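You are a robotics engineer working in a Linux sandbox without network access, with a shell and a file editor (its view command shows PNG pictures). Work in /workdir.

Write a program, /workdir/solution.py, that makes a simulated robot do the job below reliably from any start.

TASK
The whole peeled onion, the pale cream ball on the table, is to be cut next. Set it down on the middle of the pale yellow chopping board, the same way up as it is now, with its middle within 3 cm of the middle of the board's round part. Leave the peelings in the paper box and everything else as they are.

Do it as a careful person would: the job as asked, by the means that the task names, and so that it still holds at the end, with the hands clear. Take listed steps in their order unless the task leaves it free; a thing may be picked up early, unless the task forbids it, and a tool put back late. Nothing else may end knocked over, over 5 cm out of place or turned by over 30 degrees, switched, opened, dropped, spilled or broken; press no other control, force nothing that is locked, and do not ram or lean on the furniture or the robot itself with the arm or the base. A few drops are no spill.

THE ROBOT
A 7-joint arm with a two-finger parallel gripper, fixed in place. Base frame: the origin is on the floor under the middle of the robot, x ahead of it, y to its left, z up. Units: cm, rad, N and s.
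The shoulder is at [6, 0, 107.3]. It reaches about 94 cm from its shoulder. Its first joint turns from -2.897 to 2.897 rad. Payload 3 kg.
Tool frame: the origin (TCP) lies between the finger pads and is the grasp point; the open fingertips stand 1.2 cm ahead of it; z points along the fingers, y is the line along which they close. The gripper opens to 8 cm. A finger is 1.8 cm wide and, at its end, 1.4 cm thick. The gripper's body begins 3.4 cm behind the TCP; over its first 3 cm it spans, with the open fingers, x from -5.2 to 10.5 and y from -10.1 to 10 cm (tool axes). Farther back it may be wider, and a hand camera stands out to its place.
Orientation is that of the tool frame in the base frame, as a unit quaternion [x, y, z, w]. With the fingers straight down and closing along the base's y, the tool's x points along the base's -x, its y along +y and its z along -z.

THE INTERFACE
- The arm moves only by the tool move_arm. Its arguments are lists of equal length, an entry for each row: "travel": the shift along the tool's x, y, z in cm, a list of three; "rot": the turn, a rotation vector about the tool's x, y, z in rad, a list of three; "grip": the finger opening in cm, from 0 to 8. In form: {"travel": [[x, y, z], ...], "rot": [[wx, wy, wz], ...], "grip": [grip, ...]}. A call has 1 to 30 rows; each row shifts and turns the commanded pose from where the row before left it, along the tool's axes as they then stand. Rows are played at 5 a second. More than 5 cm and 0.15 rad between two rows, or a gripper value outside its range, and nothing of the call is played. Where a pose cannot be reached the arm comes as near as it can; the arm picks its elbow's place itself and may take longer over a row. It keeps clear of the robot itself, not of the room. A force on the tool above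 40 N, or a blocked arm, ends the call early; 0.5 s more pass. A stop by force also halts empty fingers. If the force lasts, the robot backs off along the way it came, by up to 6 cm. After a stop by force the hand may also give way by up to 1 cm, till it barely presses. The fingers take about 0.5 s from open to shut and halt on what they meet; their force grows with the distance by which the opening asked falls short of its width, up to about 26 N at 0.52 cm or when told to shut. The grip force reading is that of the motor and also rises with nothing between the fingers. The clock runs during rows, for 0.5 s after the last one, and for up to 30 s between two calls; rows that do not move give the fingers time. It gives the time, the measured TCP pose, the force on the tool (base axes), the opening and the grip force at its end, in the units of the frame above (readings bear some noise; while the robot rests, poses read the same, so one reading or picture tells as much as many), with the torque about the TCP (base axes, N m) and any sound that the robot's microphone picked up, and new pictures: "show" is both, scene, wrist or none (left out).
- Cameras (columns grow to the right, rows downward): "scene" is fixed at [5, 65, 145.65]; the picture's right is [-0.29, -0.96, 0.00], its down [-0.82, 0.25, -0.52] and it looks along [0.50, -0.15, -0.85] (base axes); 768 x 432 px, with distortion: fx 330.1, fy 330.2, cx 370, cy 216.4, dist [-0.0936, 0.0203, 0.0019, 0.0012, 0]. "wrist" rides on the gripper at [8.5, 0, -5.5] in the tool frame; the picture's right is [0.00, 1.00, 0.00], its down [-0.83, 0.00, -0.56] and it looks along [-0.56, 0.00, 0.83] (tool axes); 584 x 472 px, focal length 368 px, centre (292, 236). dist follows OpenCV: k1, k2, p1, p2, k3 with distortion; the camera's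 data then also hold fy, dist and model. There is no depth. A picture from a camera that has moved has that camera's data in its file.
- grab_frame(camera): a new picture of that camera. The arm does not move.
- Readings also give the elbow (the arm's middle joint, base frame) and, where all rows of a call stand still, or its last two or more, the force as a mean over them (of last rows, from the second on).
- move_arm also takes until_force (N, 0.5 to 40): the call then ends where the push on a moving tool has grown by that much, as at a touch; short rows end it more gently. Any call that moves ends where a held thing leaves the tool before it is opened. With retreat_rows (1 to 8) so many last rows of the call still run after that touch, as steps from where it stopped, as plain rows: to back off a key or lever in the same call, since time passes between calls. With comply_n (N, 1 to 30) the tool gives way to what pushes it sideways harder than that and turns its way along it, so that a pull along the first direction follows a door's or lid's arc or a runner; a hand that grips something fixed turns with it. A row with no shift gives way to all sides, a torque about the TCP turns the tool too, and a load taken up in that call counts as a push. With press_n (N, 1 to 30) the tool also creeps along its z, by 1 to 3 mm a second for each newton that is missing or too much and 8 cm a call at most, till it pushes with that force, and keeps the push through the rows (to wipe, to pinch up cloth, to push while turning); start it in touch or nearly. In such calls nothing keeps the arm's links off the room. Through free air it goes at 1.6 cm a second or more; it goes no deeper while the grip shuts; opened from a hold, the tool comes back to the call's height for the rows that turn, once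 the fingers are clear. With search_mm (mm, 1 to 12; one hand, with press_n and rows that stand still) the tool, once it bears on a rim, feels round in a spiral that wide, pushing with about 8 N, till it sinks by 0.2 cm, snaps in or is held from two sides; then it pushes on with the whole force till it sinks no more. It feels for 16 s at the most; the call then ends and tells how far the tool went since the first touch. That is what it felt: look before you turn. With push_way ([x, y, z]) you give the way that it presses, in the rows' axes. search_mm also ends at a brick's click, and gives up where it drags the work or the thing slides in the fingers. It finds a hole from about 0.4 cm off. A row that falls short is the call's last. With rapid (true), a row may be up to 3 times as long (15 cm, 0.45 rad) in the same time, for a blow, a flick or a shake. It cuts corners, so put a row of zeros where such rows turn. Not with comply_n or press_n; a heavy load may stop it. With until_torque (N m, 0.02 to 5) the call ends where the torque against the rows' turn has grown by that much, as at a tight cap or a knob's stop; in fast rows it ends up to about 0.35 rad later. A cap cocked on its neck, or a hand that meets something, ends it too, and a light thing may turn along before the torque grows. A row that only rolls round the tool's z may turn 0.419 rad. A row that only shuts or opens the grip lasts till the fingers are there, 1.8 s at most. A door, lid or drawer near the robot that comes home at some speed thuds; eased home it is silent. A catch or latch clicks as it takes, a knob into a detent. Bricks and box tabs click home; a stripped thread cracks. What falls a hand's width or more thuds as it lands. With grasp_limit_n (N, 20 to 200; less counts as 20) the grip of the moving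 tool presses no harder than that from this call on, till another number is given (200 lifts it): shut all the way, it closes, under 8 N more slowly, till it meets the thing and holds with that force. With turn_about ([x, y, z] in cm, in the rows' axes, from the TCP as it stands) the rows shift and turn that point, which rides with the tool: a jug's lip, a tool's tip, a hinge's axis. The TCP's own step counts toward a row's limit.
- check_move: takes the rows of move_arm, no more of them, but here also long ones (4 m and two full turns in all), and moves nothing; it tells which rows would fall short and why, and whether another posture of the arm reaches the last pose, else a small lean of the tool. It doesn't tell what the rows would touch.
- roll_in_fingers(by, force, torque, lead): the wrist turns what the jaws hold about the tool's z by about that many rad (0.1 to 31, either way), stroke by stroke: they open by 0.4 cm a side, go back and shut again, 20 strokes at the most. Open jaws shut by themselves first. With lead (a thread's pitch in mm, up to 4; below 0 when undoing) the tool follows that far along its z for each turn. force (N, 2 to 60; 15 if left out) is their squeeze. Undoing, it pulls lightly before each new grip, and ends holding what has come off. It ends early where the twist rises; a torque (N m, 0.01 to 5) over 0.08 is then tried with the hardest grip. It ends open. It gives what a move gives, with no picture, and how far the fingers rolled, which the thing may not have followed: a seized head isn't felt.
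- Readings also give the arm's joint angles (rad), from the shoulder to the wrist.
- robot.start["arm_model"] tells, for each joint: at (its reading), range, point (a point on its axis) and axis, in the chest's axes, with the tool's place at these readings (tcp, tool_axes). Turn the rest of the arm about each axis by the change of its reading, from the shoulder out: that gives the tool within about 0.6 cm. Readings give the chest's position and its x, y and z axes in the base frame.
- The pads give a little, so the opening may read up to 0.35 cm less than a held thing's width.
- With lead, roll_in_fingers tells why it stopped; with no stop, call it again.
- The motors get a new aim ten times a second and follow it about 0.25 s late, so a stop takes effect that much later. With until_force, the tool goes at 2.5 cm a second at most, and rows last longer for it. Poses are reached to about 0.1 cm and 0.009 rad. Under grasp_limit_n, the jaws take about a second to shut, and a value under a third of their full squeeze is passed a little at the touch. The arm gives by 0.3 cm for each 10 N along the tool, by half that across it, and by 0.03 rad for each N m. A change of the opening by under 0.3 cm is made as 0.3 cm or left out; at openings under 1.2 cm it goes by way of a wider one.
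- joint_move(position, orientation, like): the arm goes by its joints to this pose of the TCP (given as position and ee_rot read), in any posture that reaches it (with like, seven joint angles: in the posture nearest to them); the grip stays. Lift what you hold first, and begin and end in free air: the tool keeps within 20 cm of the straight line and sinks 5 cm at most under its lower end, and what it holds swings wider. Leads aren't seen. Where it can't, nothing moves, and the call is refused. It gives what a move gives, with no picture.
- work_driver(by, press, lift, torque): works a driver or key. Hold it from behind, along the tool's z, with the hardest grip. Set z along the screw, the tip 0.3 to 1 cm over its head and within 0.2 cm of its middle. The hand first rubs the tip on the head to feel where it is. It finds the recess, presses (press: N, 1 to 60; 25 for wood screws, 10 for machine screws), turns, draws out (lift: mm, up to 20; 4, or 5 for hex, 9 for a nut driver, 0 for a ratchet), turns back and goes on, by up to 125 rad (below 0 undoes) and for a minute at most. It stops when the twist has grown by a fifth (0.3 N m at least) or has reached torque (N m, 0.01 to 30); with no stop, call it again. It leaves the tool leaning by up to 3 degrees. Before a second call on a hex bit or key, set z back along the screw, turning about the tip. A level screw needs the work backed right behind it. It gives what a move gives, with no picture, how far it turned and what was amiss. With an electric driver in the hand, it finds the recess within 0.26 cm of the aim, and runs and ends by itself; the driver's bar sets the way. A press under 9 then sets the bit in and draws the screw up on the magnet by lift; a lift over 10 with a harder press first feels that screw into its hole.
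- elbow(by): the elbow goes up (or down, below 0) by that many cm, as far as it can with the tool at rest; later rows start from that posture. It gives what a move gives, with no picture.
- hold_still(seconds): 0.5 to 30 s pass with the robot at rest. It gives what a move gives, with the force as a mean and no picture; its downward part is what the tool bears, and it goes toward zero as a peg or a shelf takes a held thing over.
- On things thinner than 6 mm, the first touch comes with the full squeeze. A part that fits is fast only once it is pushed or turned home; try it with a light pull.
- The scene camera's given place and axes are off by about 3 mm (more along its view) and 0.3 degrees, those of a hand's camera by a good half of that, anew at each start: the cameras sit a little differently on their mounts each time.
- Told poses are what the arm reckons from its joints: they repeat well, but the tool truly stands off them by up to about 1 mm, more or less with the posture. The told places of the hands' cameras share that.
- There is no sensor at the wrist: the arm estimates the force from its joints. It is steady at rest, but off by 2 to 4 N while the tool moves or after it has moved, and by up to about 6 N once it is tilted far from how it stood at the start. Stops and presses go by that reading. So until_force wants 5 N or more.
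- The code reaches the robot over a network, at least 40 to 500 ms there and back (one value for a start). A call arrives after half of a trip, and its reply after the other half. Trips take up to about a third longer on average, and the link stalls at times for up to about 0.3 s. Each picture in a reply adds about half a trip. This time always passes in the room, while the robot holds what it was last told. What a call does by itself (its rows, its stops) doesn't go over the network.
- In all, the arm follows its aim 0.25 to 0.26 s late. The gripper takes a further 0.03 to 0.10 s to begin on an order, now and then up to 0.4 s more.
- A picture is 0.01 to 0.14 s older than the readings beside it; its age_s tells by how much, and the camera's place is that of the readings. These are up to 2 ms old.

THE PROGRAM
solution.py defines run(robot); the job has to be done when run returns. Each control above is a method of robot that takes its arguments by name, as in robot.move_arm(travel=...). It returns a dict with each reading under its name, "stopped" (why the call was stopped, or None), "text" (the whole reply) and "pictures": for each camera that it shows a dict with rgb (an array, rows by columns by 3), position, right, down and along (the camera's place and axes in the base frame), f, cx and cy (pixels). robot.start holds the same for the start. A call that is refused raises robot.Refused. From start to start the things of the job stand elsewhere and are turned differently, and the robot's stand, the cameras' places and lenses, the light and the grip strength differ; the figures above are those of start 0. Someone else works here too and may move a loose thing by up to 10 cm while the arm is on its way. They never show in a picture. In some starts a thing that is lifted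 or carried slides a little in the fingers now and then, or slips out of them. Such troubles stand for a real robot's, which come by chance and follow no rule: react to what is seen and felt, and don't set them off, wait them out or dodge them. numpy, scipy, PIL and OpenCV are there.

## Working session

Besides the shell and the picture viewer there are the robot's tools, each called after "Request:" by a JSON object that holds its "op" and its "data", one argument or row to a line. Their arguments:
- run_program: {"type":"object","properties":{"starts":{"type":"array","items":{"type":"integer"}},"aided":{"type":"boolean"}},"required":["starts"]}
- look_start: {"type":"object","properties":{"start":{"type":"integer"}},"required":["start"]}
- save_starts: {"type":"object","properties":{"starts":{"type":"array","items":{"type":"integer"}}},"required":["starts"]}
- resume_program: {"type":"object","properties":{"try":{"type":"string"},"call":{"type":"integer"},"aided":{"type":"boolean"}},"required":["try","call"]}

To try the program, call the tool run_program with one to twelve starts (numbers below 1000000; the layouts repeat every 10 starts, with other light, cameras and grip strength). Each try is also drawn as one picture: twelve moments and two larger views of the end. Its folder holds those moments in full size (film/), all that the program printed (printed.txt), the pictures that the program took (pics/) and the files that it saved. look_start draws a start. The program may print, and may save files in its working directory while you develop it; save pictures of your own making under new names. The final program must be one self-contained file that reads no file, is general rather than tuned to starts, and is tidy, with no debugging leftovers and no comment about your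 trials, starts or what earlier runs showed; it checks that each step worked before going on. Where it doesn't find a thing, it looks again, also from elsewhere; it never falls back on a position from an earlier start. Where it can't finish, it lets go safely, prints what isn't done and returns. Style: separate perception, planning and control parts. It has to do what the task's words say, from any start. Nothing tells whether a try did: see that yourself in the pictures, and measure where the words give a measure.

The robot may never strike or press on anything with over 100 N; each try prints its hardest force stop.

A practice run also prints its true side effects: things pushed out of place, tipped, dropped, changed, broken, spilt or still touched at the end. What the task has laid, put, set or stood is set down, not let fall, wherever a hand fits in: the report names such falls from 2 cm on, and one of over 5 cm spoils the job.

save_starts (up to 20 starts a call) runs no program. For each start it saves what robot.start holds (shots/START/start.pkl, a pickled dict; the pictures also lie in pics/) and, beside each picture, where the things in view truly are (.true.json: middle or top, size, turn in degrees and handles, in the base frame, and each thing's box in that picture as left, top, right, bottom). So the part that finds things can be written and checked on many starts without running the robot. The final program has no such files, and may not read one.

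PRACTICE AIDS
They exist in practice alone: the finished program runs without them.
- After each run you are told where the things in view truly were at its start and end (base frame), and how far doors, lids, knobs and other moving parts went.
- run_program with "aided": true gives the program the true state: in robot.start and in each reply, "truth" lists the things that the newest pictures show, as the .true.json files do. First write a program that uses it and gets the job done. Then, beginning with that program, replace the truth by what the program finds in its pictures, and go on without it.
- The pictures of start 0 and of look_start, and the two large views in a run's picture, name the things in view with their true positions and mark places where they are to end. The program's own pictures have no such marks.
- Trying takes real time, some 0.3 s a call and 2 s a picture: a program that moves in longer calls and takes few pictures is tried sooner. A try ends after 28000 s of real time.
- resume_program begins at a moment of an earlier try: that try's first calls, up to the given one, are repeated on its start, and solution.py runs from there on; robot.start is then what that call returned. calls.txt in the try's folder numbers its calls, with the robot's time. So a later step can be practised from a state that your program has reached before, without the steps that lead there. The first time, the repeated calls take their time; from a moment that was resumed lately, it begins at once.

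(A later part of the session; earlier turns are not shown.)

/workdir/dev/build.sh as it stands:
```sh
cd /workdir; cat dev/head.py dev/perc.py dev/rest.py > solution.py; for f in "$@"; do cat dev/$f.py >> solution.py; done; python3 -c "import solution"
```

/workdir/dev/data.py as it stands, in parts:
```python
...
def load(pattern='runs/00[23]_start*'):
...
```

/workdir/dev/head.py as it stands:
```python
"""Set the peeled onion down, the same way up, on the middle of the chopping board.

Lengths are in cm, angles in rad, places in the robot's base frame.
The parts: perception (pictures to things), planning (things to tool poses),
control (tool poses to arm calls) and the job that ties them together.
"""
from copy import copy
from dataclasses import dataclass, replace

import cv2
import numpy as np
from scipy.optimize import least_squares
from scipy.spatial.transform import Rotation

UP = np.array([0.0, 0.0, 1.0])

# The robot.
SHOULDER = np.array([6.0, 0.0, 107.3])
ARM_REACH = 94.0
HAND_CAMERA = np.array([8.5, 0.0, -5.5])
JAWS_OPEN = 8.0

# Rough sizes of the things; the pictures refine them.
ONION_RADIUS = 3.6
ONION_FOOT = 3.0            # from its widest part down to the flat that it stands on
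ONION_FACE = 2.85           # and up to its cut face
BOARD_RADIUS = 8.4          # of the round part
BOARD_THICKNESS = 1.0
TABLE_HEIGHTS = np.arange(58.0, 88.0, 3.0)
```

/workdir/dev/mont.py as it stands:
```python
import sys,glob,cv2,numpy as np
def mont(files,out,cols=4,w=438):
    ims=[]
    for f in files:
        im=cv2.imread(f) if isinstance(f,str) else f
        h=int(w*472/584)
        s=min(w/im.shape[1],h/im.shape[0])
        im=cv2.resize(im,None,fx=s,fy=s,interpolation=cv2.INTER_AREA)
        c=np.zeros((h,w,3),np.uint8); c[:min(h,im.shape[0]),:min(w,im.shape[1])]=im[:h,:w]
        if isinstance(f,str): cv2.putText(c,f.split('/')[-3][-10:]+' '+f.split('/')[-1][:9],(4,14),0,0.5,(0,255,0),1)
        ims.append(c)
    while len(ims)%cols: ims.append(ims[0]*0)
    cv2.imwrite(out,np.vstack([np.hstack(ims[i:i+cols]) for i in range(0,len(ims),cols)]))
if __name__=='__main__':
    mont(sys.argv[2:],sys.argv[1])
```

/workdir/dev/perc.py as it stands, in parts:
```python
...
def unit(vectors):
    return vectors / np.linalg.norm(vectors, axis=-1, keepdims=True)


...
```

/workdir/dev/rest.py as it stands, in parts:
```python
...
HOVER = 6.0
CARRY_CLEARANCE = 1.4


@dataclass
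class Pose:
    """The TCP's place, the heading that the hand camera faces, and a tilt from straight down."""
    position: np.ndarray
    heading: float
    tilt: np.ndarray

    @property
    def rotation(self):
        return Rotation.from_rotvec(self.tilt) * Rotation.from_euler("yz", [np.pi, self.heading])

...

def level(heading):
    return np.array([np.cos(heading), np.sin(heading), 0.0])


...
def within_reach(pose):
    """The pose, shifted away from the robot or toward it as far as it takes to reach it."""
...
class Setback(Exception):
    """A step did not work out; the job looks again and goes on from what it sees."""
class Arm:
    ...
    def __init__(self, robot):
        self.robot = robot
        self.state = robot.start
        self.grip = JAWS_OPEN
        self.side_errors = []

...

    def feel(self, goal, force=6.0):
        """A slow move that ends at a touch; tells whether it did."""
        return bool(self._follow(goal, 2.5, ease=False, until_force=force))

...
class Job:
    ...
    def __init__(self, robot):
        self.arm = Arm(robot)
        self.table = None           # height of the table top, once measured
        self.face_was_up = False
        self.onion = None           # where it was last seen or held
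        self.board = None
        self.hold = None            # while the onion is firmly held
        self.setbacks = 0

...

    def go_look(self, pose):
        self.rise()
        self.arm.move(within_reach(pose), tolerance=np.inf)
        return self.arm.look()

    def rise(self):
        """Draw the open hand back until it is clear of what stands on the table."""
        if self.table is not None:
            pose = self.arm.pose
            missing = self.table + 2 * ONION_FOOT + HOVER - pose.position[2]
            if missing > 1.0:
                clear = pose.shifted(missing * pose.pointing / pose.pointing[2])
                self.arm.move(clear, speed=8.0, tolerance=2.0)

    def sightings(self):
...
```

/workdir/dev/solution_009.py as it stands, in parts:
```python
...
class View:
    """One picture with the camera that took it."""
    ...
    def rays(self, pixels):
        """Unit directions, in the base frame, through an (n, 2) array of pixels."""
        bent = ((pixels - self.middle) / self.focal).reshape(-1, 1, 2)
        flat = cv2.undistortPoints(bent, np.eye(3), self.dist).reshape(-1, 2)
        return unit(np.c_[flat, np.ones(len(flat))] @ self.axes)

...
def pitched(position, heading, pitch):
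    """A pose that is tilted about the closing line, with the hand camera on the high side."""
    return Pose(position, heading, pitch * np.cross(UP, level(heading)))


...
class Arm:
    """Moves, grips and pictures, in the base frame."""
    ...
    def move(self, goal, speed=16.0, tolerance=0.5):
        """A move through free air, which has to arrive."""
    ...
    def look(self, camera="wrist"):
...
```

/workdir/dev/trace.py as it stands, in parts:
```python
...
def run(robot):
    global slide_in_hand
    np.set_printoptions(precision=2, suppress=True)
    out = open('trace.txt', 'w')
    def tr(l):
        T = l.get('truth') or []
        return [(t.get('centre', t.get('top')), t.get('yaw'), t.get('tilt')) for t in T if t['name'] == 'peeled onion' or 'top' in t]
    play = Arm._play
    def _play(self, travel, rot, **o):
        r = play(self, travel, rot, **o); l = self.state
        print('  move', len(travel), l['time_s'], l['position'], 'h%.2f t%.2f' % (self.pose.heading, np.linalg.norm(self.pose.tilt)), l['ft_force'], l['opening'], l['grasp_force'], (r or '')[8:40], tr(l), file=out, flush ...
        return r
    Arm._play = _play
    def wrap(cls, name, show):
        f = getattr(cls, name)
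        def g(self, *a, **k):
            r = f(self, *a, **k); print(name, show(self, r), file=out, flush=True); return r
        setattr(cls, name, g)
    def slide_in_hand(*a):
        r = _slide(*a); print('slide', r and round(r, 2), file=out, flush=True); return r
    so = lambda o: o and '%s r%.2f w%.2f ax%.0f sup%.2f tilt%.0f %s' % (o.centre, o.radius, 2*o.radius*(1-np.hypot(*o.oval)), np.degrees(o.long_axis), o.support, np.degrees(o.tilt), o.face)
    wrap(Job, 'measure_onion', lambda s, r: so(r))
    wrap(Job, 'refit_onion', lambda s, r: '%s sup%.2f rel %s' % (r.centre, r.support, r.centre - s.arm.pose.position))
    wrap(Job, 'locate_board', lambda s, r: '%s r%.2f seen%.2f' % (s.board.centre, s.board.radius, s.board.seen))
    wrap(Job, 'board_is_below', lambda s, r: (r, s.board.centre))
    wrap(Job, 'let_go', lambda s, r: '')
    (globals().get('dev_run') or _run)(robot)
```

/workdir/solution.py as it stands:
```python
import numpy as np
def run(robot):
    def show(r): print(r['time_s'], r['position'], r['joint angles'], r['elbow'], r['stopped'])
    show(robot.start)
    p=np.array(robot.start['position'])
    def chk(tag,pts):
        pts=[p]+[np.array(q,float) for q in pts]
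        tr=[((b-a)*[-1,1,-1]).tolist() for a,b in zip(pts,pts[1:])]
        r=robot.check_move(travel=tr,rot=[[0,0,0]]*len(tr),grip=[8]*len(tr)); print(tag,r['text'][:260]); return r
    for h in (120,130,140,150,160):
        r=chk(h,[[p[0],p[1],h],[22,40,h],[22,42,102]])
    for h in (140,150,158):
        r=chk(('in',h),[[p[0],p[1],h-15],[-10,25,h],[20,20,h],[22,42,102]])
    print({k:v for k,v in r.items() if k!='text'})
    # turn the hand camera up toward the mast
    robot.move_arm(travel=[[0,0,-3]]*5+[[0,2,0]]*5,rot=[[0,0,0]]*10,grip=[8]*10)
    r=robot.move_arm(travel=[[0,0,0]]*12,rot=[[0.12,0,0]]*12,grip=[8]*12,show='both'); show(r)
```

```bash
cd /workdir; ls runs/015_start7565/pics; cat runs/015_start7565/pics/*1_wrist.json runs/015_start7565/pics/*2_wrist.json 2>/dev/null; python dev/mont.py /tmp/m.png $(ls runs/015_start7565/pics/*.png | tail -2)
```

```text
000_scene.json
000_scene.png
000_wrist.json
000_wrist.png
010_scene.json
010_scene.png
010_wrist.json
010_wrist.png
```

View /tmp/m.png

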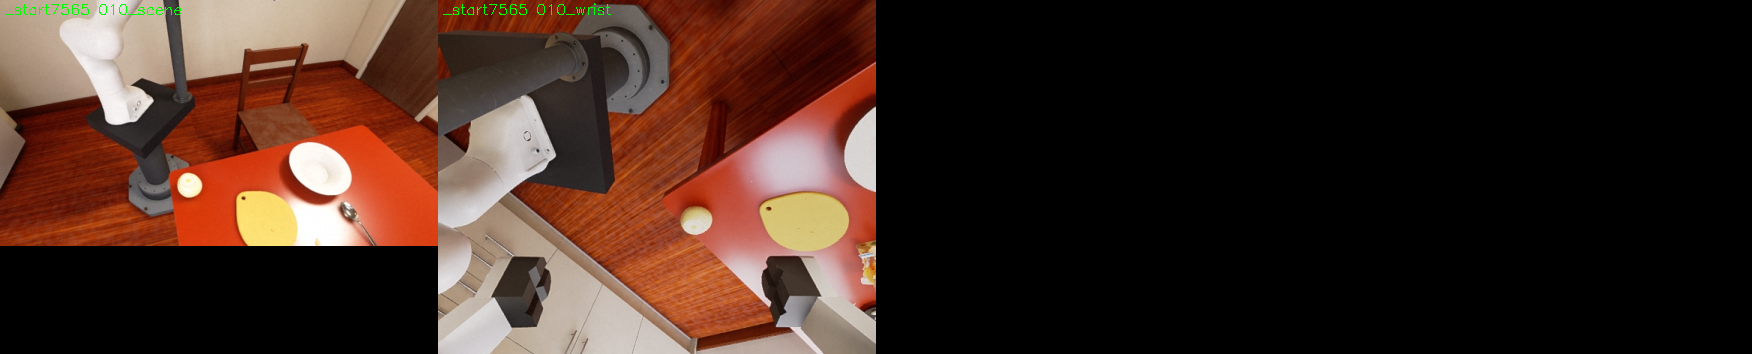

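```bash
cd /workdir; cp dev/solution_009.py solution.py; cat >> solution.py <<'E'

def run(robot):
    arm=Arm(robot)
    def show(): r=arm.state; print(r['time_s'], r['position'], r['joint angles'], r['elbow'], r['stopped'])
    for pos,pitch in (([42,15,125],-0.9),([42,15,140],-1.1),([42,15,140],-1.45)):
        pos=np.array(pos,float)
        arm.move(pitched(pos,np.pi-0.1,pitch),tolerance=np.inf); show(); arm.look()
E
```

```text
(no output)
```

Request:
{"op": "run_program", "data": {
  "starts": [0,1],
  "aided": true
}}

```text
start 0: the program ran to its end; ended at 14 s after 7 calls; force stops 0; side effects: none; picture: runs/016_start0/film.png
truly, at the start (base frame, cm): peeled onion middle [37.9, 55.2, 74.9], turned 151.0 degrees; bamboo chopping board top [23.5, 70.0, 73.0], turned -135.0 degrees
truly, at the end (base frame, cm): peeled onion middle [37.9, 55.2, 74.9], turned 151.0 degrees; bamboo chopping board top [23.5, 70.0, 73.0], turned -135.0 degrees
8.1 [41.98, 14.97, 124.98] [0.372, 0.023, -0.161, 1.621, 0.34, 2.342, -2.705] [14.8, 1.99, 138.7] None
10.7 [42.05, 14.92, 140.01] [0.26, 0.318, -0.197, 0.946, 0.867, 2.904, -2.267] [23.41, 3.0, 134.78] None
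12.9 [41.95, 15.02, 139.99] [0.234, 0.318, -0.201, 1.197, 1.271, 2.983, -1.925] [23.4, 2.49, 134.8] None

start 1: the program ran to its end; ended at 14 s after 7 calls; force stops 0; side effects: none; picture: runs/016_start1/film.png
truly, at the start (base frame, cm): peeled onion middle [35.9, 61.0, 74.9], turned -152.0 degrees; bamboo chopping board top [16.5, 70.0, 73.0], turned -135.0 degrees
truly, at the end (base frame, cm): peeled onion middle [35.9, 61.0, 74.9], turned -152.0 degrees; bamboo chopping board top [16.5, 70.0, 73.0], turned -135.0 degrees
8.2 [42.04, 15.01, 125.04] [0.908, 0.033, -0.71, 1.618, 0.354, 2.351, -2.717] [14.69, 2.4, 138.7] None
10.9 [41.98, 15.02, 140.02] [0.651, 0.419, -0.843, 0.88, 0.984, 3.026, -2.454] [23.9, 5.91, 133.9] None
13.3 [42.01, 15.01, 139.97] [0.464, 0.356, -0.525, 1.175, 1.349, 3.058, -1.963] [23.71, 4.21, 134.42] None
```

```bash
cd /workdir; python - <<'E'
import sys,glob; sys.path.insert(0,'dev')
from mont import mont
fs=sorted(glob.glob('runs/016_start*/pics/00[1-9]_wrist.png')); print(fs)
mont(fs,'/tmp/m.png',3,520)
E
```

```text
['runs/016_start0/pics/004_wrist.png', 'runs/016_start0/pics/006_wrist.png', 'runs/016_start0/pics/009_wrist.png', 'runs/016_start1/pics/004_wrist.png', 'runs/016_start1/pics/006_wrist.png', 'runs/016_start1/pics/009_wrist.png']
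```

View /tmp/m.png

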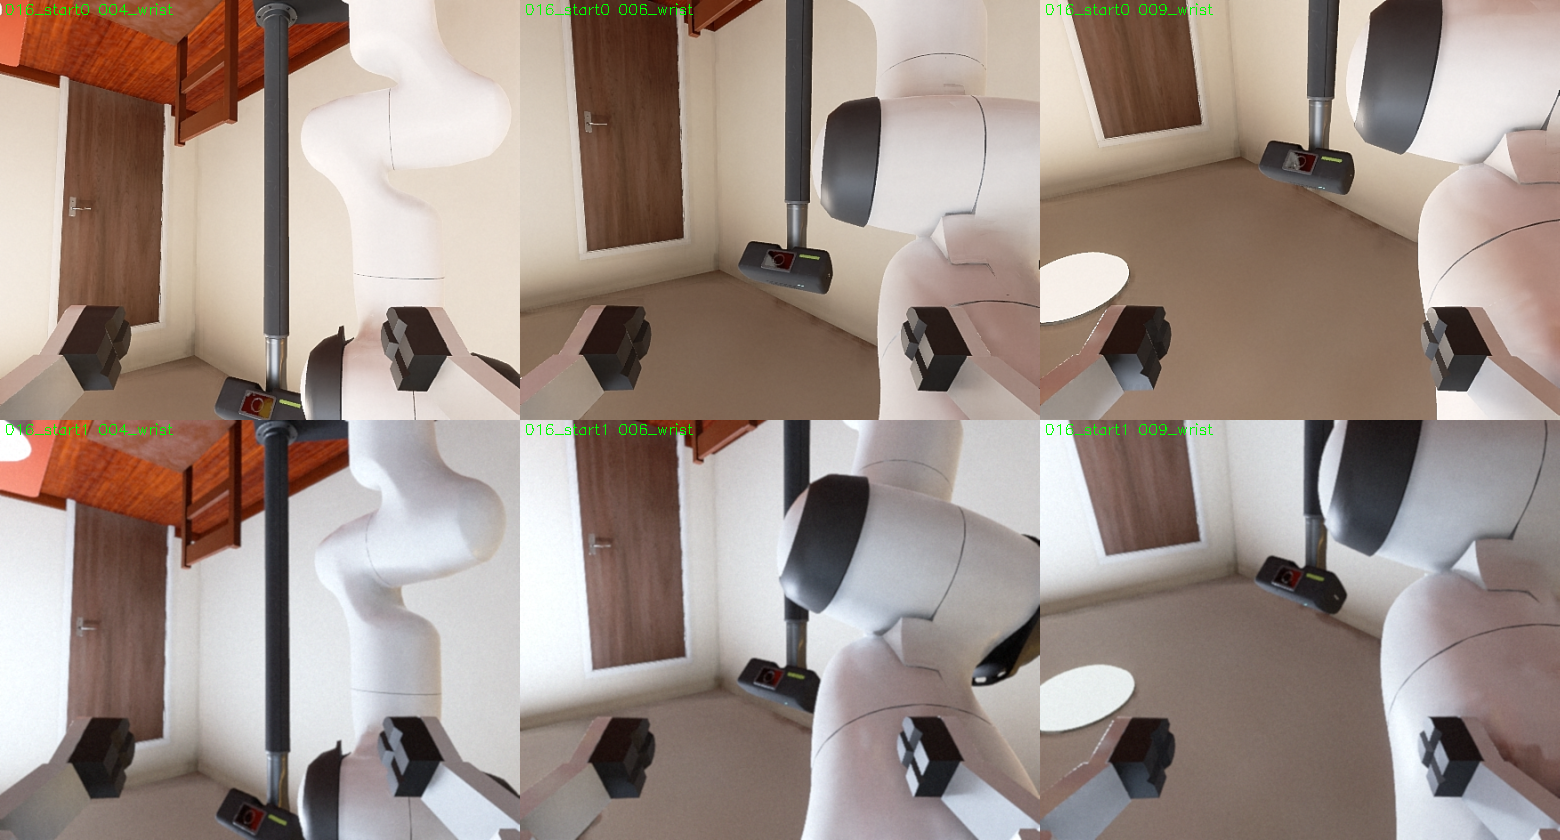

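Request:
{"op": "save_starts", "data": {
  "starts": [403,413,423,433,443,453,463,473,483,493,503,513,523,533,543,553,563,573,583,593]
}}

```text
shots/403: start.pkl, pics/000_scene.true.json, pics/000_wrist.true.json
shots/413: start.pkl, pics/000_scene.true.json, pics/000_wrist.true.json
shots/423: start.pkl, pics/000_scene.true.json, pics/000_wrist.true.json
shots/433: start.pkl, pics/000_scene.true.json, pics/000_wrist.true.json
shots/443: start.pkl, pics/000_scene.true.json, pics/000_wrist.true.json
shots/453: start.pkl, pics/000_scene.true.json, pics/000_wrist.true.json
shots/463: start.pkl, pics/000_scene.true.json, pics/000_wrist.true.json
shots/473: start.pkl, pics/000_scene.true.json, pics/000_wrist.true.json
shots/483: start.pkl, pics/000_scene.true.json, pics/000_wrist.true.json
shots/493: start.pkl, pics/000_scene.true.json, pics/000_wrist.true.json
shots/503: start.pkl, pics/000_scene.true.json, pics/000_wrist.true.json
shots/513: start.pkl, pics/000_scene.true.json, pics/000_wrist.true.json
shots/523: start.pkl, pics/000_scene.true.json, pics/000_wrist.true.json
shots/533: start.pkl, pics/000_scene.true.json, pics/000_wrist.true.json
shots/543: start.pkl, pics/000_scene.true.json, pics/000_wrist.true.json
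shots/553: start.pkl, pics/000_scene.true.json, pics/000_wrist.true.json
shots/563: start.pkl, pics/000_scene.true.json, pics/000_wrist.true.json
shots/573: start.pkl, pics/000_scene.true.json, pics/000_wrist.true.json
shots/583: start.pkl, pics/000_scene.true.json, pics/000_wrist.true.json
shots/593: start.pkl, pics/000_scene.true.json, pics/000_wrist.true.json
```

Request:
{"op": "save_starts", "data": {
  "starts": [603,613,623,633,643,653,663,673,683,693,405,415,425,435,445,455,465,475,485,495]
}}

```text
shots/603: start.pkl, pics/000_scene.true.json, pics/000_wrist.true.json
shots/613: start.pkl, pics/000_scene.true.json, pics/000_wrist.true.json
shots/623: start.pkl, pics/000_scene.true.json, pics/000_wrist.true.json
shots/633: start.pkl, pics/000_scene.true.json, pics/000_wrist.true.json
shots/643: start.pkl, pics/000_scene.true.json, pics/000_wrist.true.json
shots/653: start.pkl, pics/000_scene.true.json, pics/000_wrist.true.json
shots/663: start.pkl, pics/000_scene.true.json, pics/000_wrist.true.json
shots/673: start.pkl, pics/000_scene.true.json, pics/000_wrist.true.json
shots/683: start.pkl, pics/000_scene.true.json, pics/000_wrist.true.json
shots/693: start.pkl, pics/000_scene.true.json, pics/000_wrist.true.json
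shots/405: start.pkl, pics/000_scene.true.json, pics/000_wrist.true.json
shots/415: start.pkl, pics/000_scene.true.json, pics/000_wrist.true.json
shots/425: start.pkl, pics/000_scene.true.json, pics/000_wrist.true.json
shots/435: start.pkl, pics/000_scene.true.json, pics/000_wrist.true.json
shots/445: start.pkl, pics/000_scene.true.json, pics/000_wrist.true.json
shots/455: start.pkl, pics/000_scene.true.json, pics/000_wrist.true.json
shots/465: start.pkl, pics/000_scene.true.json, pics/000_wrist.true.json
shots/475: start.pkl, pics/000_scene.true.json, pics/000_wrist.true.json
shots/485: start.pkl, pics/000_scene.true.json, pics/000_wrist.true.json
shots/495: start.pkl, pics/000_scene.true.json, pics/000_wrist.true.json
```

Request:
{"op": "save_starts", "data": {
  "starts": [505,515,525,535,545,555,565,575,585,595,406,416,426,436,446,456,466,476,486,496]
}}

```text
shots/505: start.pkl, pics/000_scene.true.json, pics/000_wrist.true.json
shots/515: start.pkl, pics/000_scene.true.json, pics/000_wrist.true.json
shots/525: start.pkl, pics/000_scene.true.json, pics/000_wrist.true.json
shots/535: start.pkl, pics/000_scene.true.json, pics/000_wrist.true.json
shots/545: start.pkl, pics/000_scene.true.json, pics/000_wrist.true.json
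shots/555: start.pkl, pics/000_scene.true.json, pics/000_wrist.true.json
shots/565: start.pkl, pics/000_scene.true.json, pics/000_wrist.true.json
shots/575: start.pkl, pics/000_scene.true.json, pics/000_wrist.true.json
shots/585: start.pkl, pics/000_scene.true.json, pics/000_wrist.true.json
shots/595: start.pkl, pics/000_scene.true.json, pics/000_wrist.true.json
shots/406: start.pkl, pics/000_scene.true.json, pics/000_wrist.true.json
shots/416: start.pkl, pics/000_scene.true.json, pics/000_wrist.true.json
shots/426: start.pkl, pics/000_scene.true.json, pics/000_wrist.true.json
shots/436: start.pkl, pics/000_scene.true.json, pics/000_wrist.true.json
shots/446: start.pkl, pics/000_scene.true.json, pics/000_wrist.true.json
shots/456: start.pkl, pics/000_scene.true.json, pics/000_wrist.true.json
shots/466: start.pkl, pics/000_scene.true.json, pics/000_wrist.true.json
shots/476: start.pkl, pics/000_scene.true.json, pics/000_wrist.true.json
shots/486: start.pkl, pics/000_scene.true.json, pics/000_wrist.true.json
shots/496: start.pkl, pics/000_scene.true.json, pics/000_wrist.true.json
```

Request:
{"op": "save_starts", "data": {
  "starts": [506,516,526,536,546,556,566,576,586,596,407,417,427,437,447,457,467,477,487,497]
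}}

```text
shots/506: start.pkl, pics/000_scene.true.json, pics/000_wrist.true.json
shots/516: start.pkl, pics/000_scene.true.json, pics/000_wrist.true.json
shots/526: start.pkl, pics/000_scene.true.json, pics/000_wrist.true.json
shots/536: start.pkl, pics/000_scene.true.json, pics/000_wrist.true.json
shots/546: start.pkl, pics/000_scene.true.json, pics/000_wrist.true.json
shots/556: start.pkl, pics/000_scene.true.json, pics/000_wrist.true.json
shots/566: start.pkl, pics/000_scene.true.json, pics/000_wrist.true.json
shots/576: start.pkl, pics/000_scene.true.json, pics/000_wrist.true.json
shots/586: start.pkl, pics/000_scene.true.json, pics/000_wrist.true.json
shots/596: start.pkl, pics/000_scene.true.json, pics/000_wrist.true.json
shots/407: start.pkl, pics/000_scene.true.json, pics/000_wrist.true.json
shots/417: start.pkl, pics/000_scene.true.json, pics/000_wrist.true.json
shots/427: start.pkl, pics/000_scene.true.json, pics/000_wrist.true.json
shots/437: start.pkl, pics/000_scene.true.json, pics/000_wrist.true.json
shots/447: start.pkl, pics/000_scene.true.json, pics/000_wrist.true.json
shots/457: start.pkl, pics/000_scene.true.json, pics/000_wrist.true.json
shots/467: start.pkl, pics/000_scene.true.json, pics/000_wrist.true.json
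shots/477: start.pkl, pics/000_scene.true.json, pics/000_wrist.true.json
shots/487: start.pkl, pics/000_scene.true.json, pics/000_wrist.true.json
shots/497: start.pkl, pics/000_scene.true.json, pics/000_wrist.true.json
```

```bash
cd /workdir; python - <<'E'
import pickle,glob,json,numpy as np
rows=[]
M=np.array([-18,17.])
for d in sorted(glob.glob('shots/*'),key=lambda s:int(s.split('/')[1])):
    s=pickle.load(open(d+'/start.pkl','rb')); m=s['arm_model']
    w=np.array(m['point'][4]); a=np.array(m['axis'][4])
    side=np.cross(np.r_[a[:2]/np.linalg.norm(a[:2]),0],np.r_[M-w[:2],0])[2]
    p=s['position']; rows.append((np.arctan2(p[1],p[0]-6),d[6:],p,s['joint angles'],round(side,1)))
rows.sort(key=lambda r:r[4])
for r in rows[:34]: print('%.2f'%r[0],*r[1:5])
print(len(rows))
E
```

```text
2.27 343 [-26.03, 38.03, 105.1] [0.826, -0.606, 1.302, 2.232, 0.637, 1.173, 1.794] -3.1
2.30 603 [-25.14, 34.93, 106.23] [1.002, -0.639, 1.157, 2.309, 0.625, 1.197, 1.812] -2.6
2.13 566 [-17.38, 37.18, 96.64] [0.764, -0.721, 1.346, 2.496, 0.846, 1.035, 1.517] -0.5
2.21 483 [-20.54, 35.57, 103.97] [0.97, -0.691, 1.131, 2.412, 0.679, 1.166, 1.684] -0.4
2.22 523 [-20.93, 35.33, 106.26] [1.005, -0.693, 1.079, 2.379, 0.646, 1.216, 1.714] -0.3
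2.19 553 [-19.53, 36.19, 100.72] [0.918, -0.665, 1.204, 2.459, 0.717, 1.077, 1.644] 0.0
2.20 473 [-20.1, 35.78, 102.09] [0.965, -0.648, 1.159, 2.442, 0.668, 1.1, 1.689] 0.2
2.22 683 [-20.88, 35.42, 102.5] [1.011, -0.616, 1.134, 2.436, 0.634, 1.089, 1.735] 0.2
2.17 7565 [-18.88, 36.5, 105.54] [0.958, -0.693, 1.084, 2.398, 0.651, 1.197, 1.656] 0.8
2.14 17 [-15.84, 33.91, 105.69] [1.0, -0.836, 1.004, 2.496, 0.714, 1.271, 1.56] 2.0
2.22 583 [-20.13, 34.16, 101.24] [1.187, -0.515, 1.005, 2.512, 0.522, 0.99, 1.826] 2.3
2.08 493 [-13.43, 35.03, 102.53] [1.007, -0.733, 1.007, 2.56, 0.675, 1.129, 1.546] 4.1
2.03 417 [-11.72, 35.84, 106.34] [0.948, -0.799, 0.951, 2.501, 0.663, 1.255, 1.482] 4.7
2.07 477 [-22.3, 51.34, 98.16] [2.255, 0.216, -0.187, 2.035, 0.051, 0.895, 2.04] 11.7
1.84 345 [-7.2, 46.99, 100.05] [0.586, -0.264, 1.236, 2.356, 0.319, 0.899, 1.607] 11.9
2.07 447 [-21.21, 50.14, 99.79] [2.244, 0.15, -0.182, 2.079, 0.033, 0.916, 2.044] 12.3
2.07 513 [-22.23, 51.35, 104.64] [2.217, 0.138, -0.148, 1.96, 0.024, 1.045, 2.058] 12.3
2.06 455 [-18.17, 44.99, 100.18] [1.564, -0.028, 0.497, 2.288, 0.017, 0.878, 2.051] 12.8
1.70 445 [-0.24, 48.5, 105.78] [0.548, -0.353, 1.084, 2.274, 0.356, 1.066, 1.426] 13.1
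2.01 463 [-15.39, 46.0, 106.19] [1.443, -0.127, 0.546, 2.22, 0.077, 1.033, 1.948] 13.1
2.03 3 [-19.25, 50.48, 101.48] [2.211, 0.11, -0.182, 2.082, 0.024, 0.951, 2.018] 13.3
2.06 526 [-17.76, 45.14, 97.75] [2.077, 0.012, -0.023, 2.316, 0.0, 0.815, 2.054] 13.3
2.00 336 [-15.15, 45.73, 100.98] [1.265, -0.075, 0.733, 2.304, 0.065, 0.895, 1.957] 13.4
2.02 309 [-15.6, 45.16, 105.56] [1.745, -0.127, 0.265, 2.253, 0.04, 1.012, 1.988] 13.6
1.93 329 [-10.73, 44.74, 100.4] [1.147, -0.169, 0.773, 2.395, 0.154, 0.874, 1.812] 13.7
1.74 319 [-1.46, 44.62, 105.98] [0.881, -0.394, 0.803, 2.388, 0.325, 1.058, 1.48] 14.0
2.03 324 [-14.21, 41.25, 99.55] [2.011, -0.161, 0.016, 2.464, 0.003, 0.84, 2.023] 14.0
1.89 321 [-7.21, 40.41, 101.13] [1.342, -0.337, 0.539, 2.546, 0.218, 0.899, 1.719] 14.1
1.97 334 [-14.04, 47.74, 102.62] [0.949, -0.072, 1.009, 2.236, 0.073, 0.946, 1.911] 14.1
1.80 535 [-4.29, 44.51, 102.7] [0.97, -0.312, 0.803, 2.426, 0.276, 0.955, 1.587] 14.2
1.87 306 [-6.53, 40.53, 100.28] [1.295, -0.33, 0.574, 2.56, 0.232, 0.874, 1.695] 14.3
1.87 407 [-6.05, 38.88, 97.16] [1.316, -0.321, 0.572, 2.648, 0.246, 0.78, 1.689] 14.4
1.99 13 [-11.18, 38.96, 96.72] [1.841, -0.209, 0.147, 2.601, 0.044, 0.749, 1.955] 14.5
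1.82 563 [-4.15, 39.19, 106.1] [1.258, -0.492, 0.531, 2.527, 0.276, 1.063, 1.599] 14.5
161
```

```bash
cd /workdir; cat > dev/unhook.py <<'E'
import pickle,numpy as np
from scipy.spatial.transform import Rotation as R
np.set_printoptions(precision=2,suppress=True)
m=pickle.load(open('shots/0/start.pkl','rb'))['arm_model']
C=np.array([0,0,107.3])
P=np.array(m['point'])+C; A=np.array(m['axis']); A/=np.linalg.norm(A,axis=1)[:,None]; T=np.array(m['tcp'])+C; TA=np.array(m['tool_axes'])
left=A[5]
S=[]  # link, point, radius
for t in np.linspace(0,1,5): S.append((3,P[1]+t*(P[2]-P[1]),7))
for s in(-6,0,6): S.append((4,P[3]+s*A[3],6))
for t in(30,24): S.append((5,P[4]-t*A[4],6))
for t,o,r in((18,5,5),(14,8,3),(11,8.5,3),(8,9,3),(5,9.5,3),(0,7,6)): S.append((5,P[4]-t*A[4]+o*left,r))
S.append((6,P[4],6))
for t in(-3,4,10): S.append((7,P[6]-TA[2]*(10.7-t),5))
for y in(-8,0,8): S.append((7,T-6*TA[2]+y*TA[1],4))
S.append((7,T+8.5*TA[0]-5.5*TA[2],3)); S.append((7,T,4))
L=np.array([s[0] for s in S]); X=np.array([s[1] for s in S]); RR=np.array([s[2] for s in S])
def fk(q):
    x=X.copy(); ax=TA.copy()
    for j in reversed(range(7)):
        r=R.from_rotvec(A[j]*(q[j]-m['at'][j])); k=L>j
        x[k]=P[j]+r.apply(x[k]-P[j]); ax=r.apply(ax)
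    return x,ax
M=np.array([-18,17.])
def clear(q):
    x,_=fk(q); d=np.linalg.norm(x[:,:2]-M,axis=1)
    post=np.hypot(np.maximum(d-2.4,0),np.maximum(x[:,2]-151,0))-RR
    dh=np.linalg.norm(x[:,:2]-[-17,19],axis=1)
    head=np.hypot(np.maximum(dh-12,0),np.maximum(abs(x[:,2]-156)-5.5,0))-RR
    return post.min(),head.min(),(np.linalg.norm(x[:,:2]-[6,0],axis=1)+RR).max(),(x[:,2]+RR).max(),x[-1]
def path(W,n=4):
    W=np.array(W)
    for a,b in zip(W,W[1:]):
        for t in np.linspace(0,1,n+1)[:-1]: yield a+t*(b-a)
    yield W[-1]
HOOKED=[343,603,566,483,523,553,473,683,7565,17,583,493,417]
Q={n:pickle.load(open(f'shots/{n}/start.pkl','rb'))['joint angles'] for n in HOOKED}
if __name__=='__main__':
    W=[[1.3,-0.75,1.15,2.0,0.65,1.2,1.7],[1.5,-0.6,1.15,1.5,0.5,1.2,1.7],[1.6,-0.35,1.15,0.75,0.2,1.4,1.5],[1.6,-0.35,0,0.75,0,1.4,1.2],[0.9,-0.3,0,1.0,0,1.4,1.0],[0.9,-0.2,0,2.3,0,0.95,0.9]]
    for q in path([Q[7565]]+W):
        c=clear(q); print(q,'post %.1f head %.1f r %.0f top %.0f'%c[:4],c[4])
    for n in HOOKED: print(n,[round(clear(q)[0],1) for q in path([Q[n],W[0]],8)])
E
python dev/unhook.py
python - <<'E'
import json,numpy as np,cv2,sys
sys.path.insert(0,'/workdir/dev')
from solution_009 import View
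def view(n):
    j=json.load(open(n+'/pics/000_scene.json')); j['rgb']=cv2.imread(n+'/pics/000_scene.png')[...,::-1]; return View(j)
for n,pts in (('shots/7565',[(130,185),(380,150),(590,120),(30,232)]),('shots/17',[(20,220),(170,160),(400,60)]),('shots/3',[(20,265),(370,130)]),('shots/13',[(300,30),(460,55),(700,130)])):
    v=view('/workdir/'+n); r=v.rays(np.array(pts,float)); print(n,(v.origin+r*(-v.origin[2]/r[:,2:])).round(0).tolist())
E
```

```text
[ 0.96 -0.69  1.08  2.4   0.65  1.2   1.66] post -0.0 head 9.2 r 55 top 143 [-18.83  36.5  105.52]
[ 1.04 -0.71  1.1   2.3   0.65  1.2   1.67] post 1.0 head 9.3 r 58 top 144 [-25.84  34.97 109.17]
[ 1.13 -0.72  1.12  2.2   0.65  1.2   1.68] post 2.4 head 9.8 r 60 top 144 [-32.74  31.87 112.89]
[ 1.21 -0.74  1.13  2.1   0.65  1.2   1.69] post 5.9 head 8.3 r 62 top 145 [-39.19  27.22 116.61]
[ 1.3  -0.75  1.15  2.    0.65  1.2   1.7 ] post 10.6 head 9.0 r 64 top 148 [-44.89  21.12 120.3 ]
[ 1.35 -0.71  1.15  1.88  0.61  1.2   1.7 ] post 13.6 head 9.1 r 66 top 152 [-48.68  17.05 125.45]
[ 1.4  -0.68  1.15  1.75  0.57  1.2   1.7 ] post 16.3 head 9.7 r 67 top 157 [-51.55  12.55 130.85]
[ 1.45 -0.64  1.15  1.62  0.54  1.2   1.7 ] post 18.7 head 11.2 r 67 top 161 [-53.44   7.77 136.44]
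[ 1.5  -0.6   1.15  1.5   0.5   1.2   1.7 ] post 20.0 head 13.3 r 67 top 166 [-54.28   2.88 142.16]
[ 1.52 -0.54  1.15  1.31  0.42  1.25  1.65] post 20.0 head 14.1 r 65 top 172 [-53.15  -0.76 149.84]
[ 1.55 -0.47  1.15  1.12  0.35  1.3   1.6 ] post 20.0 head 14.4 r 62 top 178 [-50.52  -3.62 157.38]
[ 1.58 -0.41  1.15  0.94  0.28  1.35  1.55] post 20.0 head 14.6 r 57 top 183 [-46.49  -5.55 164.52]
[ 1.6  -0.35  1.15  0.75  0.2   1.4   1.5 ] post 18.9 head 13.3 r 52 top 187 [-41.25  -6.45 171.03]
[ 1.6  -0.35  0.86  0.75  0.15  1.4   1.43] post 19.7 head 6.9 r 45 top 189 [-34.31   6.51 175.57]
[ 1.6  -0.35  0.57  0.75  0.1   1.4   1.35] post 18.9 head 8.3 r 38 top 192 [-23.54  16.9  179.16]
[ 1.6  -0.35  0.29  0.75  0.05  1.4   1.27] post 19.0 head 10.2 r 33 top 194 [ -9.93  23.76 181.47]
[ 1.6  -0.35  0.    0.75  0.    1.4   1.2 ] post 18.8 head 10.9 r 30 top 195 [  5.23  26.42 182.26]
[ 1.43 -0.34  0.    0.81  0.    1.4   1.15] post 17.4 head 8.3 r 34 top 193 [ 10.35  29.62 179.96]
[ 1.25 -0.32  0.    0.88  0.    1.4   1.1 ] post 16.2 head 6.8 r 37 top 191 [ 16.49  31.56 177.44]
[ 1.08 -0.31  0.    0.94  0.    1.4   1.05] post 15.4 head 6.8 r 40 top 190 [ 23.31  32.   174.7 ]
[ 0.9 -0.3  0.   1.   0.   1.4  1. ] post 15.0 head 8.3 r 43 top 189 [ 30.42  30.77 171.75]
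[ 0.9  -0.28  0.    1.32  0.    1.29  0.97] post 15.0 head 9.9 r 54 top 180 [ 36.82  38.84 158.19]
[ 0.9  -0.25  0.    1.65  0.    1.17  0.95] post 15.0 head 9.8 r 62 top 167 [ 40.29  43.2  141.87]
[ 0.9  -0.23  0.    1.97  0.    1.06  0.93] post 15.1 head 9.9 r 64 top 153 [ 40.36  43.29 124.47]
[ 0.9  -0.2   0.    2.3   0.    0.95  0.9 ] post 15.2 head 9.9 r 60 top 149 [ 36.94  38.99 107.83]
343 [np.float64(0.8), np.float64(2.8), np.float64(4.7), np.float64(4.9), np.float64(5.4), np.float64(6.3), np.float64(7.4), np.float64(8.9), np.float64(10.6)]
603 [np.float64(2.2), np.float64(2.1), np.float64(2.4), np.float64(3.1), np.float64(4.1), np.float64(5.4), np.float64(6.9), np.float64(8.7), np.float64(10.6)]
566 [np.float64(-0.6), np.float64(1.7), np.float64(2.2), np.float64(2.6), np.float64(3.5), np.float64(4.8), np.float64(6.5), np.float64(8.5), np.float64(10.6)]
483 [np.float64(1.1), np.float64(1.0), np.float64(1.1), np.float64(1.7), np.float64(2.8), np.float64(4.4), np.float64(6.2), np.float64(8.3), np.float64(10.6)]
523 [np.float64(1.3), np.float64(0.8), np.float64(0.9), np.float64(1.5), np.float64(2.7), np.float64(4.3), np.float64(6.2), np.float64(8.3), np.float64(10.6)]
553 [np.float64(0.0), np.float64(1.4), np.float64(1.4), np.float64(1.9), np.float64(2.9), np.float64(4.4), np.float64(6.2), np.float64(8.3), np.float64(10.6)]
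473 [np.float64(0.2), np.float64(1.2), np.float64(1.2), np.float64(1.7), np.float64(2.8), np.float64(4.3), np.float64(6.2), np.float64(8.3), np.float64(10.6)]
683 [np.float64(0.4), np.float64(1.0), np.float64(1.1), np.float64(1.6), np.float64(2.7), np.float64(4.3), np.float64(6.1), np.float64(8.2), np.float64(10.6)]
7565 [np.float64(-0.0), np.float64(1.4), np.float64(1.0), np.float64(1.4), np.float64(2.4), np.float64(3.9), np.float64(5.9), np.float64(8.1), np.float64(10.6)]
17 [np.float64(-0.0), np.float64(-1.1), np.float64(-1.4), np.float64(-0.6), np.float64(1.0), np.float64(3.1), np.float64(5.4), np.float64(8.0), np.float64(10.6)]
583 [np.float64(-0.1), np.float64(-0.3), np.float64(-0.3), np.float64(0.3), np.float64(1.5), np.float64(3.2), np.float64(5.4), np.float64(7.8), np.float64(10.6)]
493 [np.float64(-1.0), np.float64(0.2), np.float64(-0.7), np.float64(-0.7), np.float64(0.5), np.float64(2.4), np.float64(4.9), np.float64(7.6), np.float64(10.6)]
417 [np.float64(-1.6), np.float64(0.9), np.float64(-0.3), np.float64(-0.7), np.float64(0.2), np.float64(2.1), np.float64(4.6), np.float64(7.5), np.float64(10.6)]
shots/7565 [[-22.0, -146.0, 0.0], [-131.0, -24.0, 0.0], [-257.0, 102.0, 0.0], [34.0, -161.0, 0.0]]
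shots/17 [[-17.0, -150.0, 0.0], [-65.0, -78.0, 0.0], [-168.0, 47.0, 0.0]]
shots/3 [[12.0, -164.0, 0.0], [-154.0, 5.0, 0.0]]
shots/13 [[14.0, -131.0, 0.0], [-71.0, -75.0, 0.0], [-179.0, 21.0, 0.0]]
```

```bash
cd /workdir; cat > /tmp/u2.py <<'E'
import sys; sys.path.insert(0,'dev')
from unhook import *
for W in ([1.0,-0.7,1.2,1.9,0.65,1.2,1.7],[1.1,-0.65,1.2,1.85,0.65,1.2,1.7],[1.1,-0.65,1.25,1.8,0.6,1.2,1.7],[1.2,-0.6,1.2,1.8,0.6,1.2,1.7],[1.15,-0.7,1.25,1.8,0.7,1.2,1.7]):
    print(W,['%.1f'%c for c in clear(W)[:2]],clear(W)[4])
    print('  post',[round(float(min(clear(q)[0] for q in list(path([Q[n],W],16))[1:])-clear(Q[n])[0]),1) for n in HOOKED])
    print('  head',[round(float(min(clear(q)[1] for q in path([Q[n],W],16))),1) for n in HOOKED])
W=[[1.15,-0.7,1.25,1.8,0.7,1.2,1.7],[1.5,-0.55,1.25,1.3,0.4,1.4,1.6],[1.6,-0.4,1.1,0.75,0.2,1.6,1.5],[1.6,-0.45,0.3,0.65,0,1.6,1.3],[1.1,-0.25,0,0.8,0,1.6,1.1],[0.9,-0.2,0,1.6,0,1.4,0.9],[0.9,-0.2,0,2.3,0,0.93,0.9]]
for q in path(W):
    c=clear(q); print(q,'post %.1f head %.1f r %.0f top %.0f'%c[:4],c[4],fk(q)[1][2])
E
python /tmp/u2.py
```

```text
[1.0, -0.7, 1.2, 1.9, 0.65, 1.2, 1.7] ['7.3', '5.9'] [-40.92  33.47 122.46]
  post [0.5, 0.2, 0.7, 0.5, 0.1, 0.6, 0.6, 0.5, 0.6, -0.2, 0.3, 0.9, 1.0]
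  head [5.9, 5.9, 5.9, 5.9, 5.9, 5.9, 5.9, 5.9, 5.9, 5.9, 5.9, 5.9, 5.8]
[1.1, -0.65, 1.2, 1.85, 0.65, 1.2, 1.7] ['8.7', '5.6'] [-45.09  28.64 124.52]
  post [0.6, 0.2, 0.9, 0.5, 0.0, 0.7, 0.7, 0.7, 0.7, -0.4, 0.4, 1.1, 1.1]
  head [5.6, 5.6, 5.6, 5.6, 5.6, 5.6, 5.6, 5.6, 5.6, 5.6, 5.6, 5.6, 5.6]
[1.1, -0.65, 1.25, 1.8, 0.6, 1.2, 1.7] ['11.0', '7.0'] [-47.39  26.53 124.94]
  post [0.6, 0.2, 1.0, 0.5, 0.0, 0.9, 0.8, 0.8, 0.8, -0.4, 0.4, 1.1, 1.3]
  head [7.0, 7.0, 7.0, 7.0, 7.0, 7.0, 7.0, 7.0, 7.0, 7.0, 6.8, 7.0, 6.6]
[1.2, -0.6, 1.2, 1.8, 0.6, 1.2, 1.7] ['10.5', '5.5'] [-48.02  23.96 126.62]
  post [0.7, 0.2, 1.0, 0.4, -0.0, 0.9, 0.9, 0.8, 0.9, -0.5, 0.4, 1.2, 1.2]
  head [5.5, 5.5, 5.5, 5.5, 5.5, 5.5, 5.5, 5.5, 5.5, 5.5, 5.5, 5.5, 5.5]
[1.15, -0.7, 1.25, 1.8, 0.7, 1.2, 1.7] ['13.2', '8.9'] [-50.18  21.92 124.88]
  post [0.8, 0.2, 1.1, 0.4, -0.1, 1.0, 1.0, 0.9, 1.0, -0.6, 0.3, 1.3, 1.4]
  head [7.9, 8.4, 8.9, 8.3, 7.8, 8.8, 8.5, 8.3, 7.8, 7.6, 7.4, 7.5, 6.7]
[ 1.15 -0.7   1.25  1.8   0.7   1.2   1.7 ] post 13.2 head 8.9 r 68 top 152 [-50.18  21.92 124.88] [-0.29  0.25 -0.92]
[ 1.24 -0.66  1.25  1.68  0.62  1.25  1.68] post 16.5 head 9.8 r 69 top 156 [-52.99  15.13 129.59] [-0.33  0.26 -0.91]
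[ 1.32 -0.62  1.25  1.55  0.55  1.3   1.65] post 19.6 head 12.2 r 69 top 161 [-54.41   8.24 134.44] [-0.38  0.26 -0.89]
[ 1.41 -0.59  1.25  1.43  0.47  1.35  1.62] post 20.0 head 15.2 r 68 top 165 [-54.46   1.52 139.4 ] [-0.43  0.27 -0.86]
[ 1.5  -0.55  1.25  1.3   0.4   1.4   1.6 ] post 20.0 head 17.3 r 67 top 169 [-53.23  -4.77 144.39] [-0.49  0.27 -0.83]
[ 1.52 -0.51  1.21  1.16  0.35  1.45  1.58] post 20.0 head 16.9 r 64 top 174 [-50.8   -5.83 150.83] [-0.56  0.29 -0.78]
[ 1.55 -0.48  1.18  1.02  0.3   1.5   1.55] post 20.0 head 16.0 r 60 top 179 [-47.62  -6.47 156.86] [-0.62  0.32 -0.72]
[ 1.58 -0.44  1.14  0.89  0.25  1.55  1.52] post 20.0 head 15.3 r 56 top 183 [-43.78  -6.71 162.38] [-0.67  0.35 -0.65]
[ 1.6  -0.4   1.1   0.75  0.2   1.6   1.5 ] post 20.0 head 14.4 r 51 top 186 [-39.39  -6.6  167.3 ] [-0.72  0.38 -0.58]
[ 1.6  -0.41  0.9   0.72  0.15  1.6   1.45] post 20.0 head 8.7 r 45 top 188 [-33.97   0.86 171.72] [-0.67  0.56 -0.49]
[ 1.6  -0.43  0.7   0.7   0.1   1.6   1.4 ] post 19.8 head 7.0 r 38 top 190 [-26.68   6.82 175.71] [-0.58  0.72 -0.4 ]
[ 1.6  -0.44  0.5   0.68  0.05  1.6   1.35] post 20.0 head 8.8 r 31 top 192 [-17.91  10.98 179.05] [-0.43  0.85 -0.31]
[ 1.6  -0.45  0.3   0.65  0.    1.6   1.3 ] post 20.0 head 11.8 r 24 top 194 [ -8.15  13.11 181.58] [-0.26  0.94 -0.24]
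[ 1.48 -0.4   0.22  0.69  0.    1.6   1.25] post 19.0 head 11.5 r 26 top 193 [ -2.71  20.51 180.23] [-0.08  0.94 -0.32]
[ 1.35 -0.35  0.15  0.73  0.    1.6   1.2 ] post 16.8 head 8.6 r 30 top 193 [  4.44  26.27 178.33] [ 0.09  0.91 -0.4 ]
[ 1.23 -0.3   0.08  0.76  0.    1.6   1.15] post 15.4 head 6.4 r 35 top 192 [ 12.86  30.02 175.91] [ 0.25  0.85 -0.47]
[ 1.1  -0.25  0.    0.8   0.    1.6   1.1 ] post 15.1 head 6.8 r 39 top 191 [ 22.04  31.51 173.04] [ 0.38  0.75 -0.55]
[ 1.05 -0.24  0.    1.    0.    1.55  1.05] post 15.0 head 7.5 r 47 top 187 [ 27.07  36.74 165.92] [ 0.37  0.64 -0.68]
[ 1.   -0.23  0.    1.2   0.    1.5   1.  ] post 15.0 head 9.5 r 54 top 181 [ 31.86  40.27 157.49] [ 0.33  0.52 -0.79]
[ 0.95 -0.21  0.    1.4   0.    1.45  0.95] post 15.1 head 9.8 r 59 top 174 [ 36.04  42.   148.06] [ 0.28  0.39 -0.88]
[ 0.9 -0.2  0.   1.6  0.   1.4  0.9] post 15.2 head 9.9 r 62 top 165 [ 39.24  41.88 138.  ] [ 0.21  0.26 -0.94]
[ 0.9  -0.2   0.    1.77  0.    1.28  0.9 ] post 15.2 head 9.9 r 63 top 158 [ 39.87  42.68 130.59] [ 0.17  0.22 -0.96]
[ 0.9  -0.2   0.    1.95  0.    1.17  0.9 ] post 15.2 head 9.9 r 63 top 153 [ 39.75  42.52 122.98] [ 0.14  0.18 -0.97]
[ 0.9  -0.2   0.    2.12  0.    1.05  0.9 ] post 15.2 head 9.9 r 62 top 151 [ 38.85  41.39 115.4 ] [ 0.1   0.13 -0.99]
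[ 0.9  -0.2   0.    2.3   0.    0.93  0.9 ] post 15.2 head 9.9 r 60 top 149 [ 37.19  39.3  108.05] [ 0.07  0.09 -0.99]
```

```bash
cd /workdir; python - <<'E'
p='dev/head.py'; s=open(p).read()
old='JAWS_OPEN = 8.0\n'
assert s.count(old)==1
s=s.replace(old, old+'MAST = np.array([-18.0, 17.0, 0.0])     # the post on the corner of its stand\n')
open(p,'w').write(s)

p='dev/rest.py'; s=open(p).read()
def sub(old,new):
    global s
    assert s.count(old)==1,old
    s=s.replace(old,new)
sub('''CARRY_CLEARANCE = 1.4
''','''CARRY_CLEARANCE = 1.4

# Joint angles that lead from behind the mast: away from it, upright, round, and down in front.
ROUND_THE_MAST = [
    [1.15, -0.70, 1.25, 1.80, 0.70, 1.20, 1.70],
    [1.50, -0.55, 1.25, 1.30, 0.40, 1.40, 1.60],
    [1.60, -0.40, 1.10, 0.75, 0.20, 1.60, 1.50],
    [1.60, -0.45, 0.30, 0.70, 0.00, 1.60, 1.30],
    [0.80, -0.20, 0.00, 0.75, 0.00, 1.60, 0.80],
    [0.70, -0.20, 0.00, 1.50, 0.00, 1.40, 0.70],
    [0.70, -0.20, 0.00, 2.30, 0.00, 0.93, 0.70],
]
''')
sub('''def level(heading):
''','''class Skeleton:
    """The arm's joint axes and tool, as the robot tells them at the start."""

    def __init__(self, start):
        model = start["arm_model"]
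        chest, axes = np.array(start["chest position"]), np.array(start["chest axes"])
        self.angles = np.array(model["at"])
        self.points = chest + np.array(model["point"]) @ axes
        self.axes = unit(np.array(model["axis"]) @ axes)
        self.tcp = chest + np.array(model["tcp"]) @ axes
        self.tool = Rotation.from_quat(start["ee_rot"])

    @property
    def behind_mast(self):
        """Whether the mast stands in the forearm's way toward the front."""
        ahead = unit(self.axes[4] * [1.0, 1.0, 0.0])
        to_mast = MAST - self.points[4]
        return to_mast @ np.cross(UP, ahead) < 8.0 and to_mast @ ahead > -35.0

    def tool_at(self, angles):
        """The tool's place and rotation at these joint angles."""
        tcp, tool = self.tcp, self.tool
        for point, axis, change in list(zip(self.points, self.axes, angles - self.angles))[::-1]:
            turn = Rotation.from_rotvec(change * axis)
            tcp, tool = point + turn.apply(tcp - point), turn * tool
        return tcp, tool


def level(heading):
''')
sub('''        self.state = robot.start
''','''        self.state = robot.start
        self.skeleton = Skeleton(robot.start)
''')
sub('''    def feel(self, goal, force=6.0):
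''','''    def take_posture(self, angles):
        """Go by the joints, on a way that keeps clear of the robot; tells whether it arrived."""
        tcp, tool = self.skeleton.tool_at(angles)
        try:
            self.state = self.robot.joint_move(position=tcp.tolist(),
                                               orientation=tool.as_quat().tolist(), like=angles)
        except self.robot.Refused:
            return False
        if self.state["stopped"]:
            raise Setback(f"the arm {self.state['stopped']}")
        return np.abs(np.subtract(self.state["joint angles"], angles)).max() < 0.5

    def feel(self, goal, force=6.0):
''')
sub('''        self.table = None           # height''','''        self.behind_mast = self.arm.skeleton.behind_mast
        self.table = None           # height''')
sub('''    def go_look(self, pose):
        self.rise()
        self.arm.move(within_reach(pose), tolerance=np.inf)
        return self.arm.look()
''','''    def go_look(self, pose):
        if self.behind_mast:
            self.come_round_mast()
        self.rise()
        self.arm.move(within_reach(pose), tolerance=np.inf)
        return self.arm.look()

    def come_round_mast(self):
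        """Only the last posture has to be reached: the robot refuses any way that is not clear."""
        for angles in ROUND_THE_MAST:
            self.behind_mast = not self.arm.take_posture(angles)
        if self.behind_mast:
            raise Setback("the arm found no way round its mast")
''')
open(p,'w').write(s)

p='dev/trace.py'; s=open(p).read()
sub('''    wrap(Job, 'let_go', lambda s, r: '')
''','''    wrap(Job, 'let_go', lambda s, r: '')
    wrap(Arm, 'take_posture', lambda s, r: (r, s.state['time_s'], s.state['position'], s.state['joint angles'], s.state['ft_force']))
''')
open(p,'w').write(s)
E
sh dev/build.sh trace; python - <<'E'
import pickle,glob,numpy as np,sys
sys.path.insert(0,'/workdir')
from solution import *
out=[]
for d in glob.glob('/workdir/shots/*'):
    s=pickle.load(open(d+'/start.pkl','rb')); k=Skeleton(s)
    if k.behind_mast: out.append((d.split('/')[-1], k.tool_at(ROUND_THE_MAST[-1])[0].round(1).tolist()))
print(len(out),out)
E
```

```text
13 [('417', [44.4, 32.3, 108.1]), ('523', [44.4, 32.3, 108.1]), ('17', [44.4, 32.3, 108.1]), ('483', [44.4, 32.3, 108.0]), ('583', [44.4, 32.3, 108.1]), ('683', [44.4, 32.3, 108.1]), ('553', [44.4, 32.3, 108.1]), ('603', [44.4, 32.3, 108.1]), ('343', [44.4, 32.3, 108.1]), ('493', [44.4, 32.3, 108.0]), ('7565', [44.4, 32.3, 108.1]), ('473', [44.4, 32.3, 108.1]), ('566', [44.4, 32.3, 108.1])]
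```

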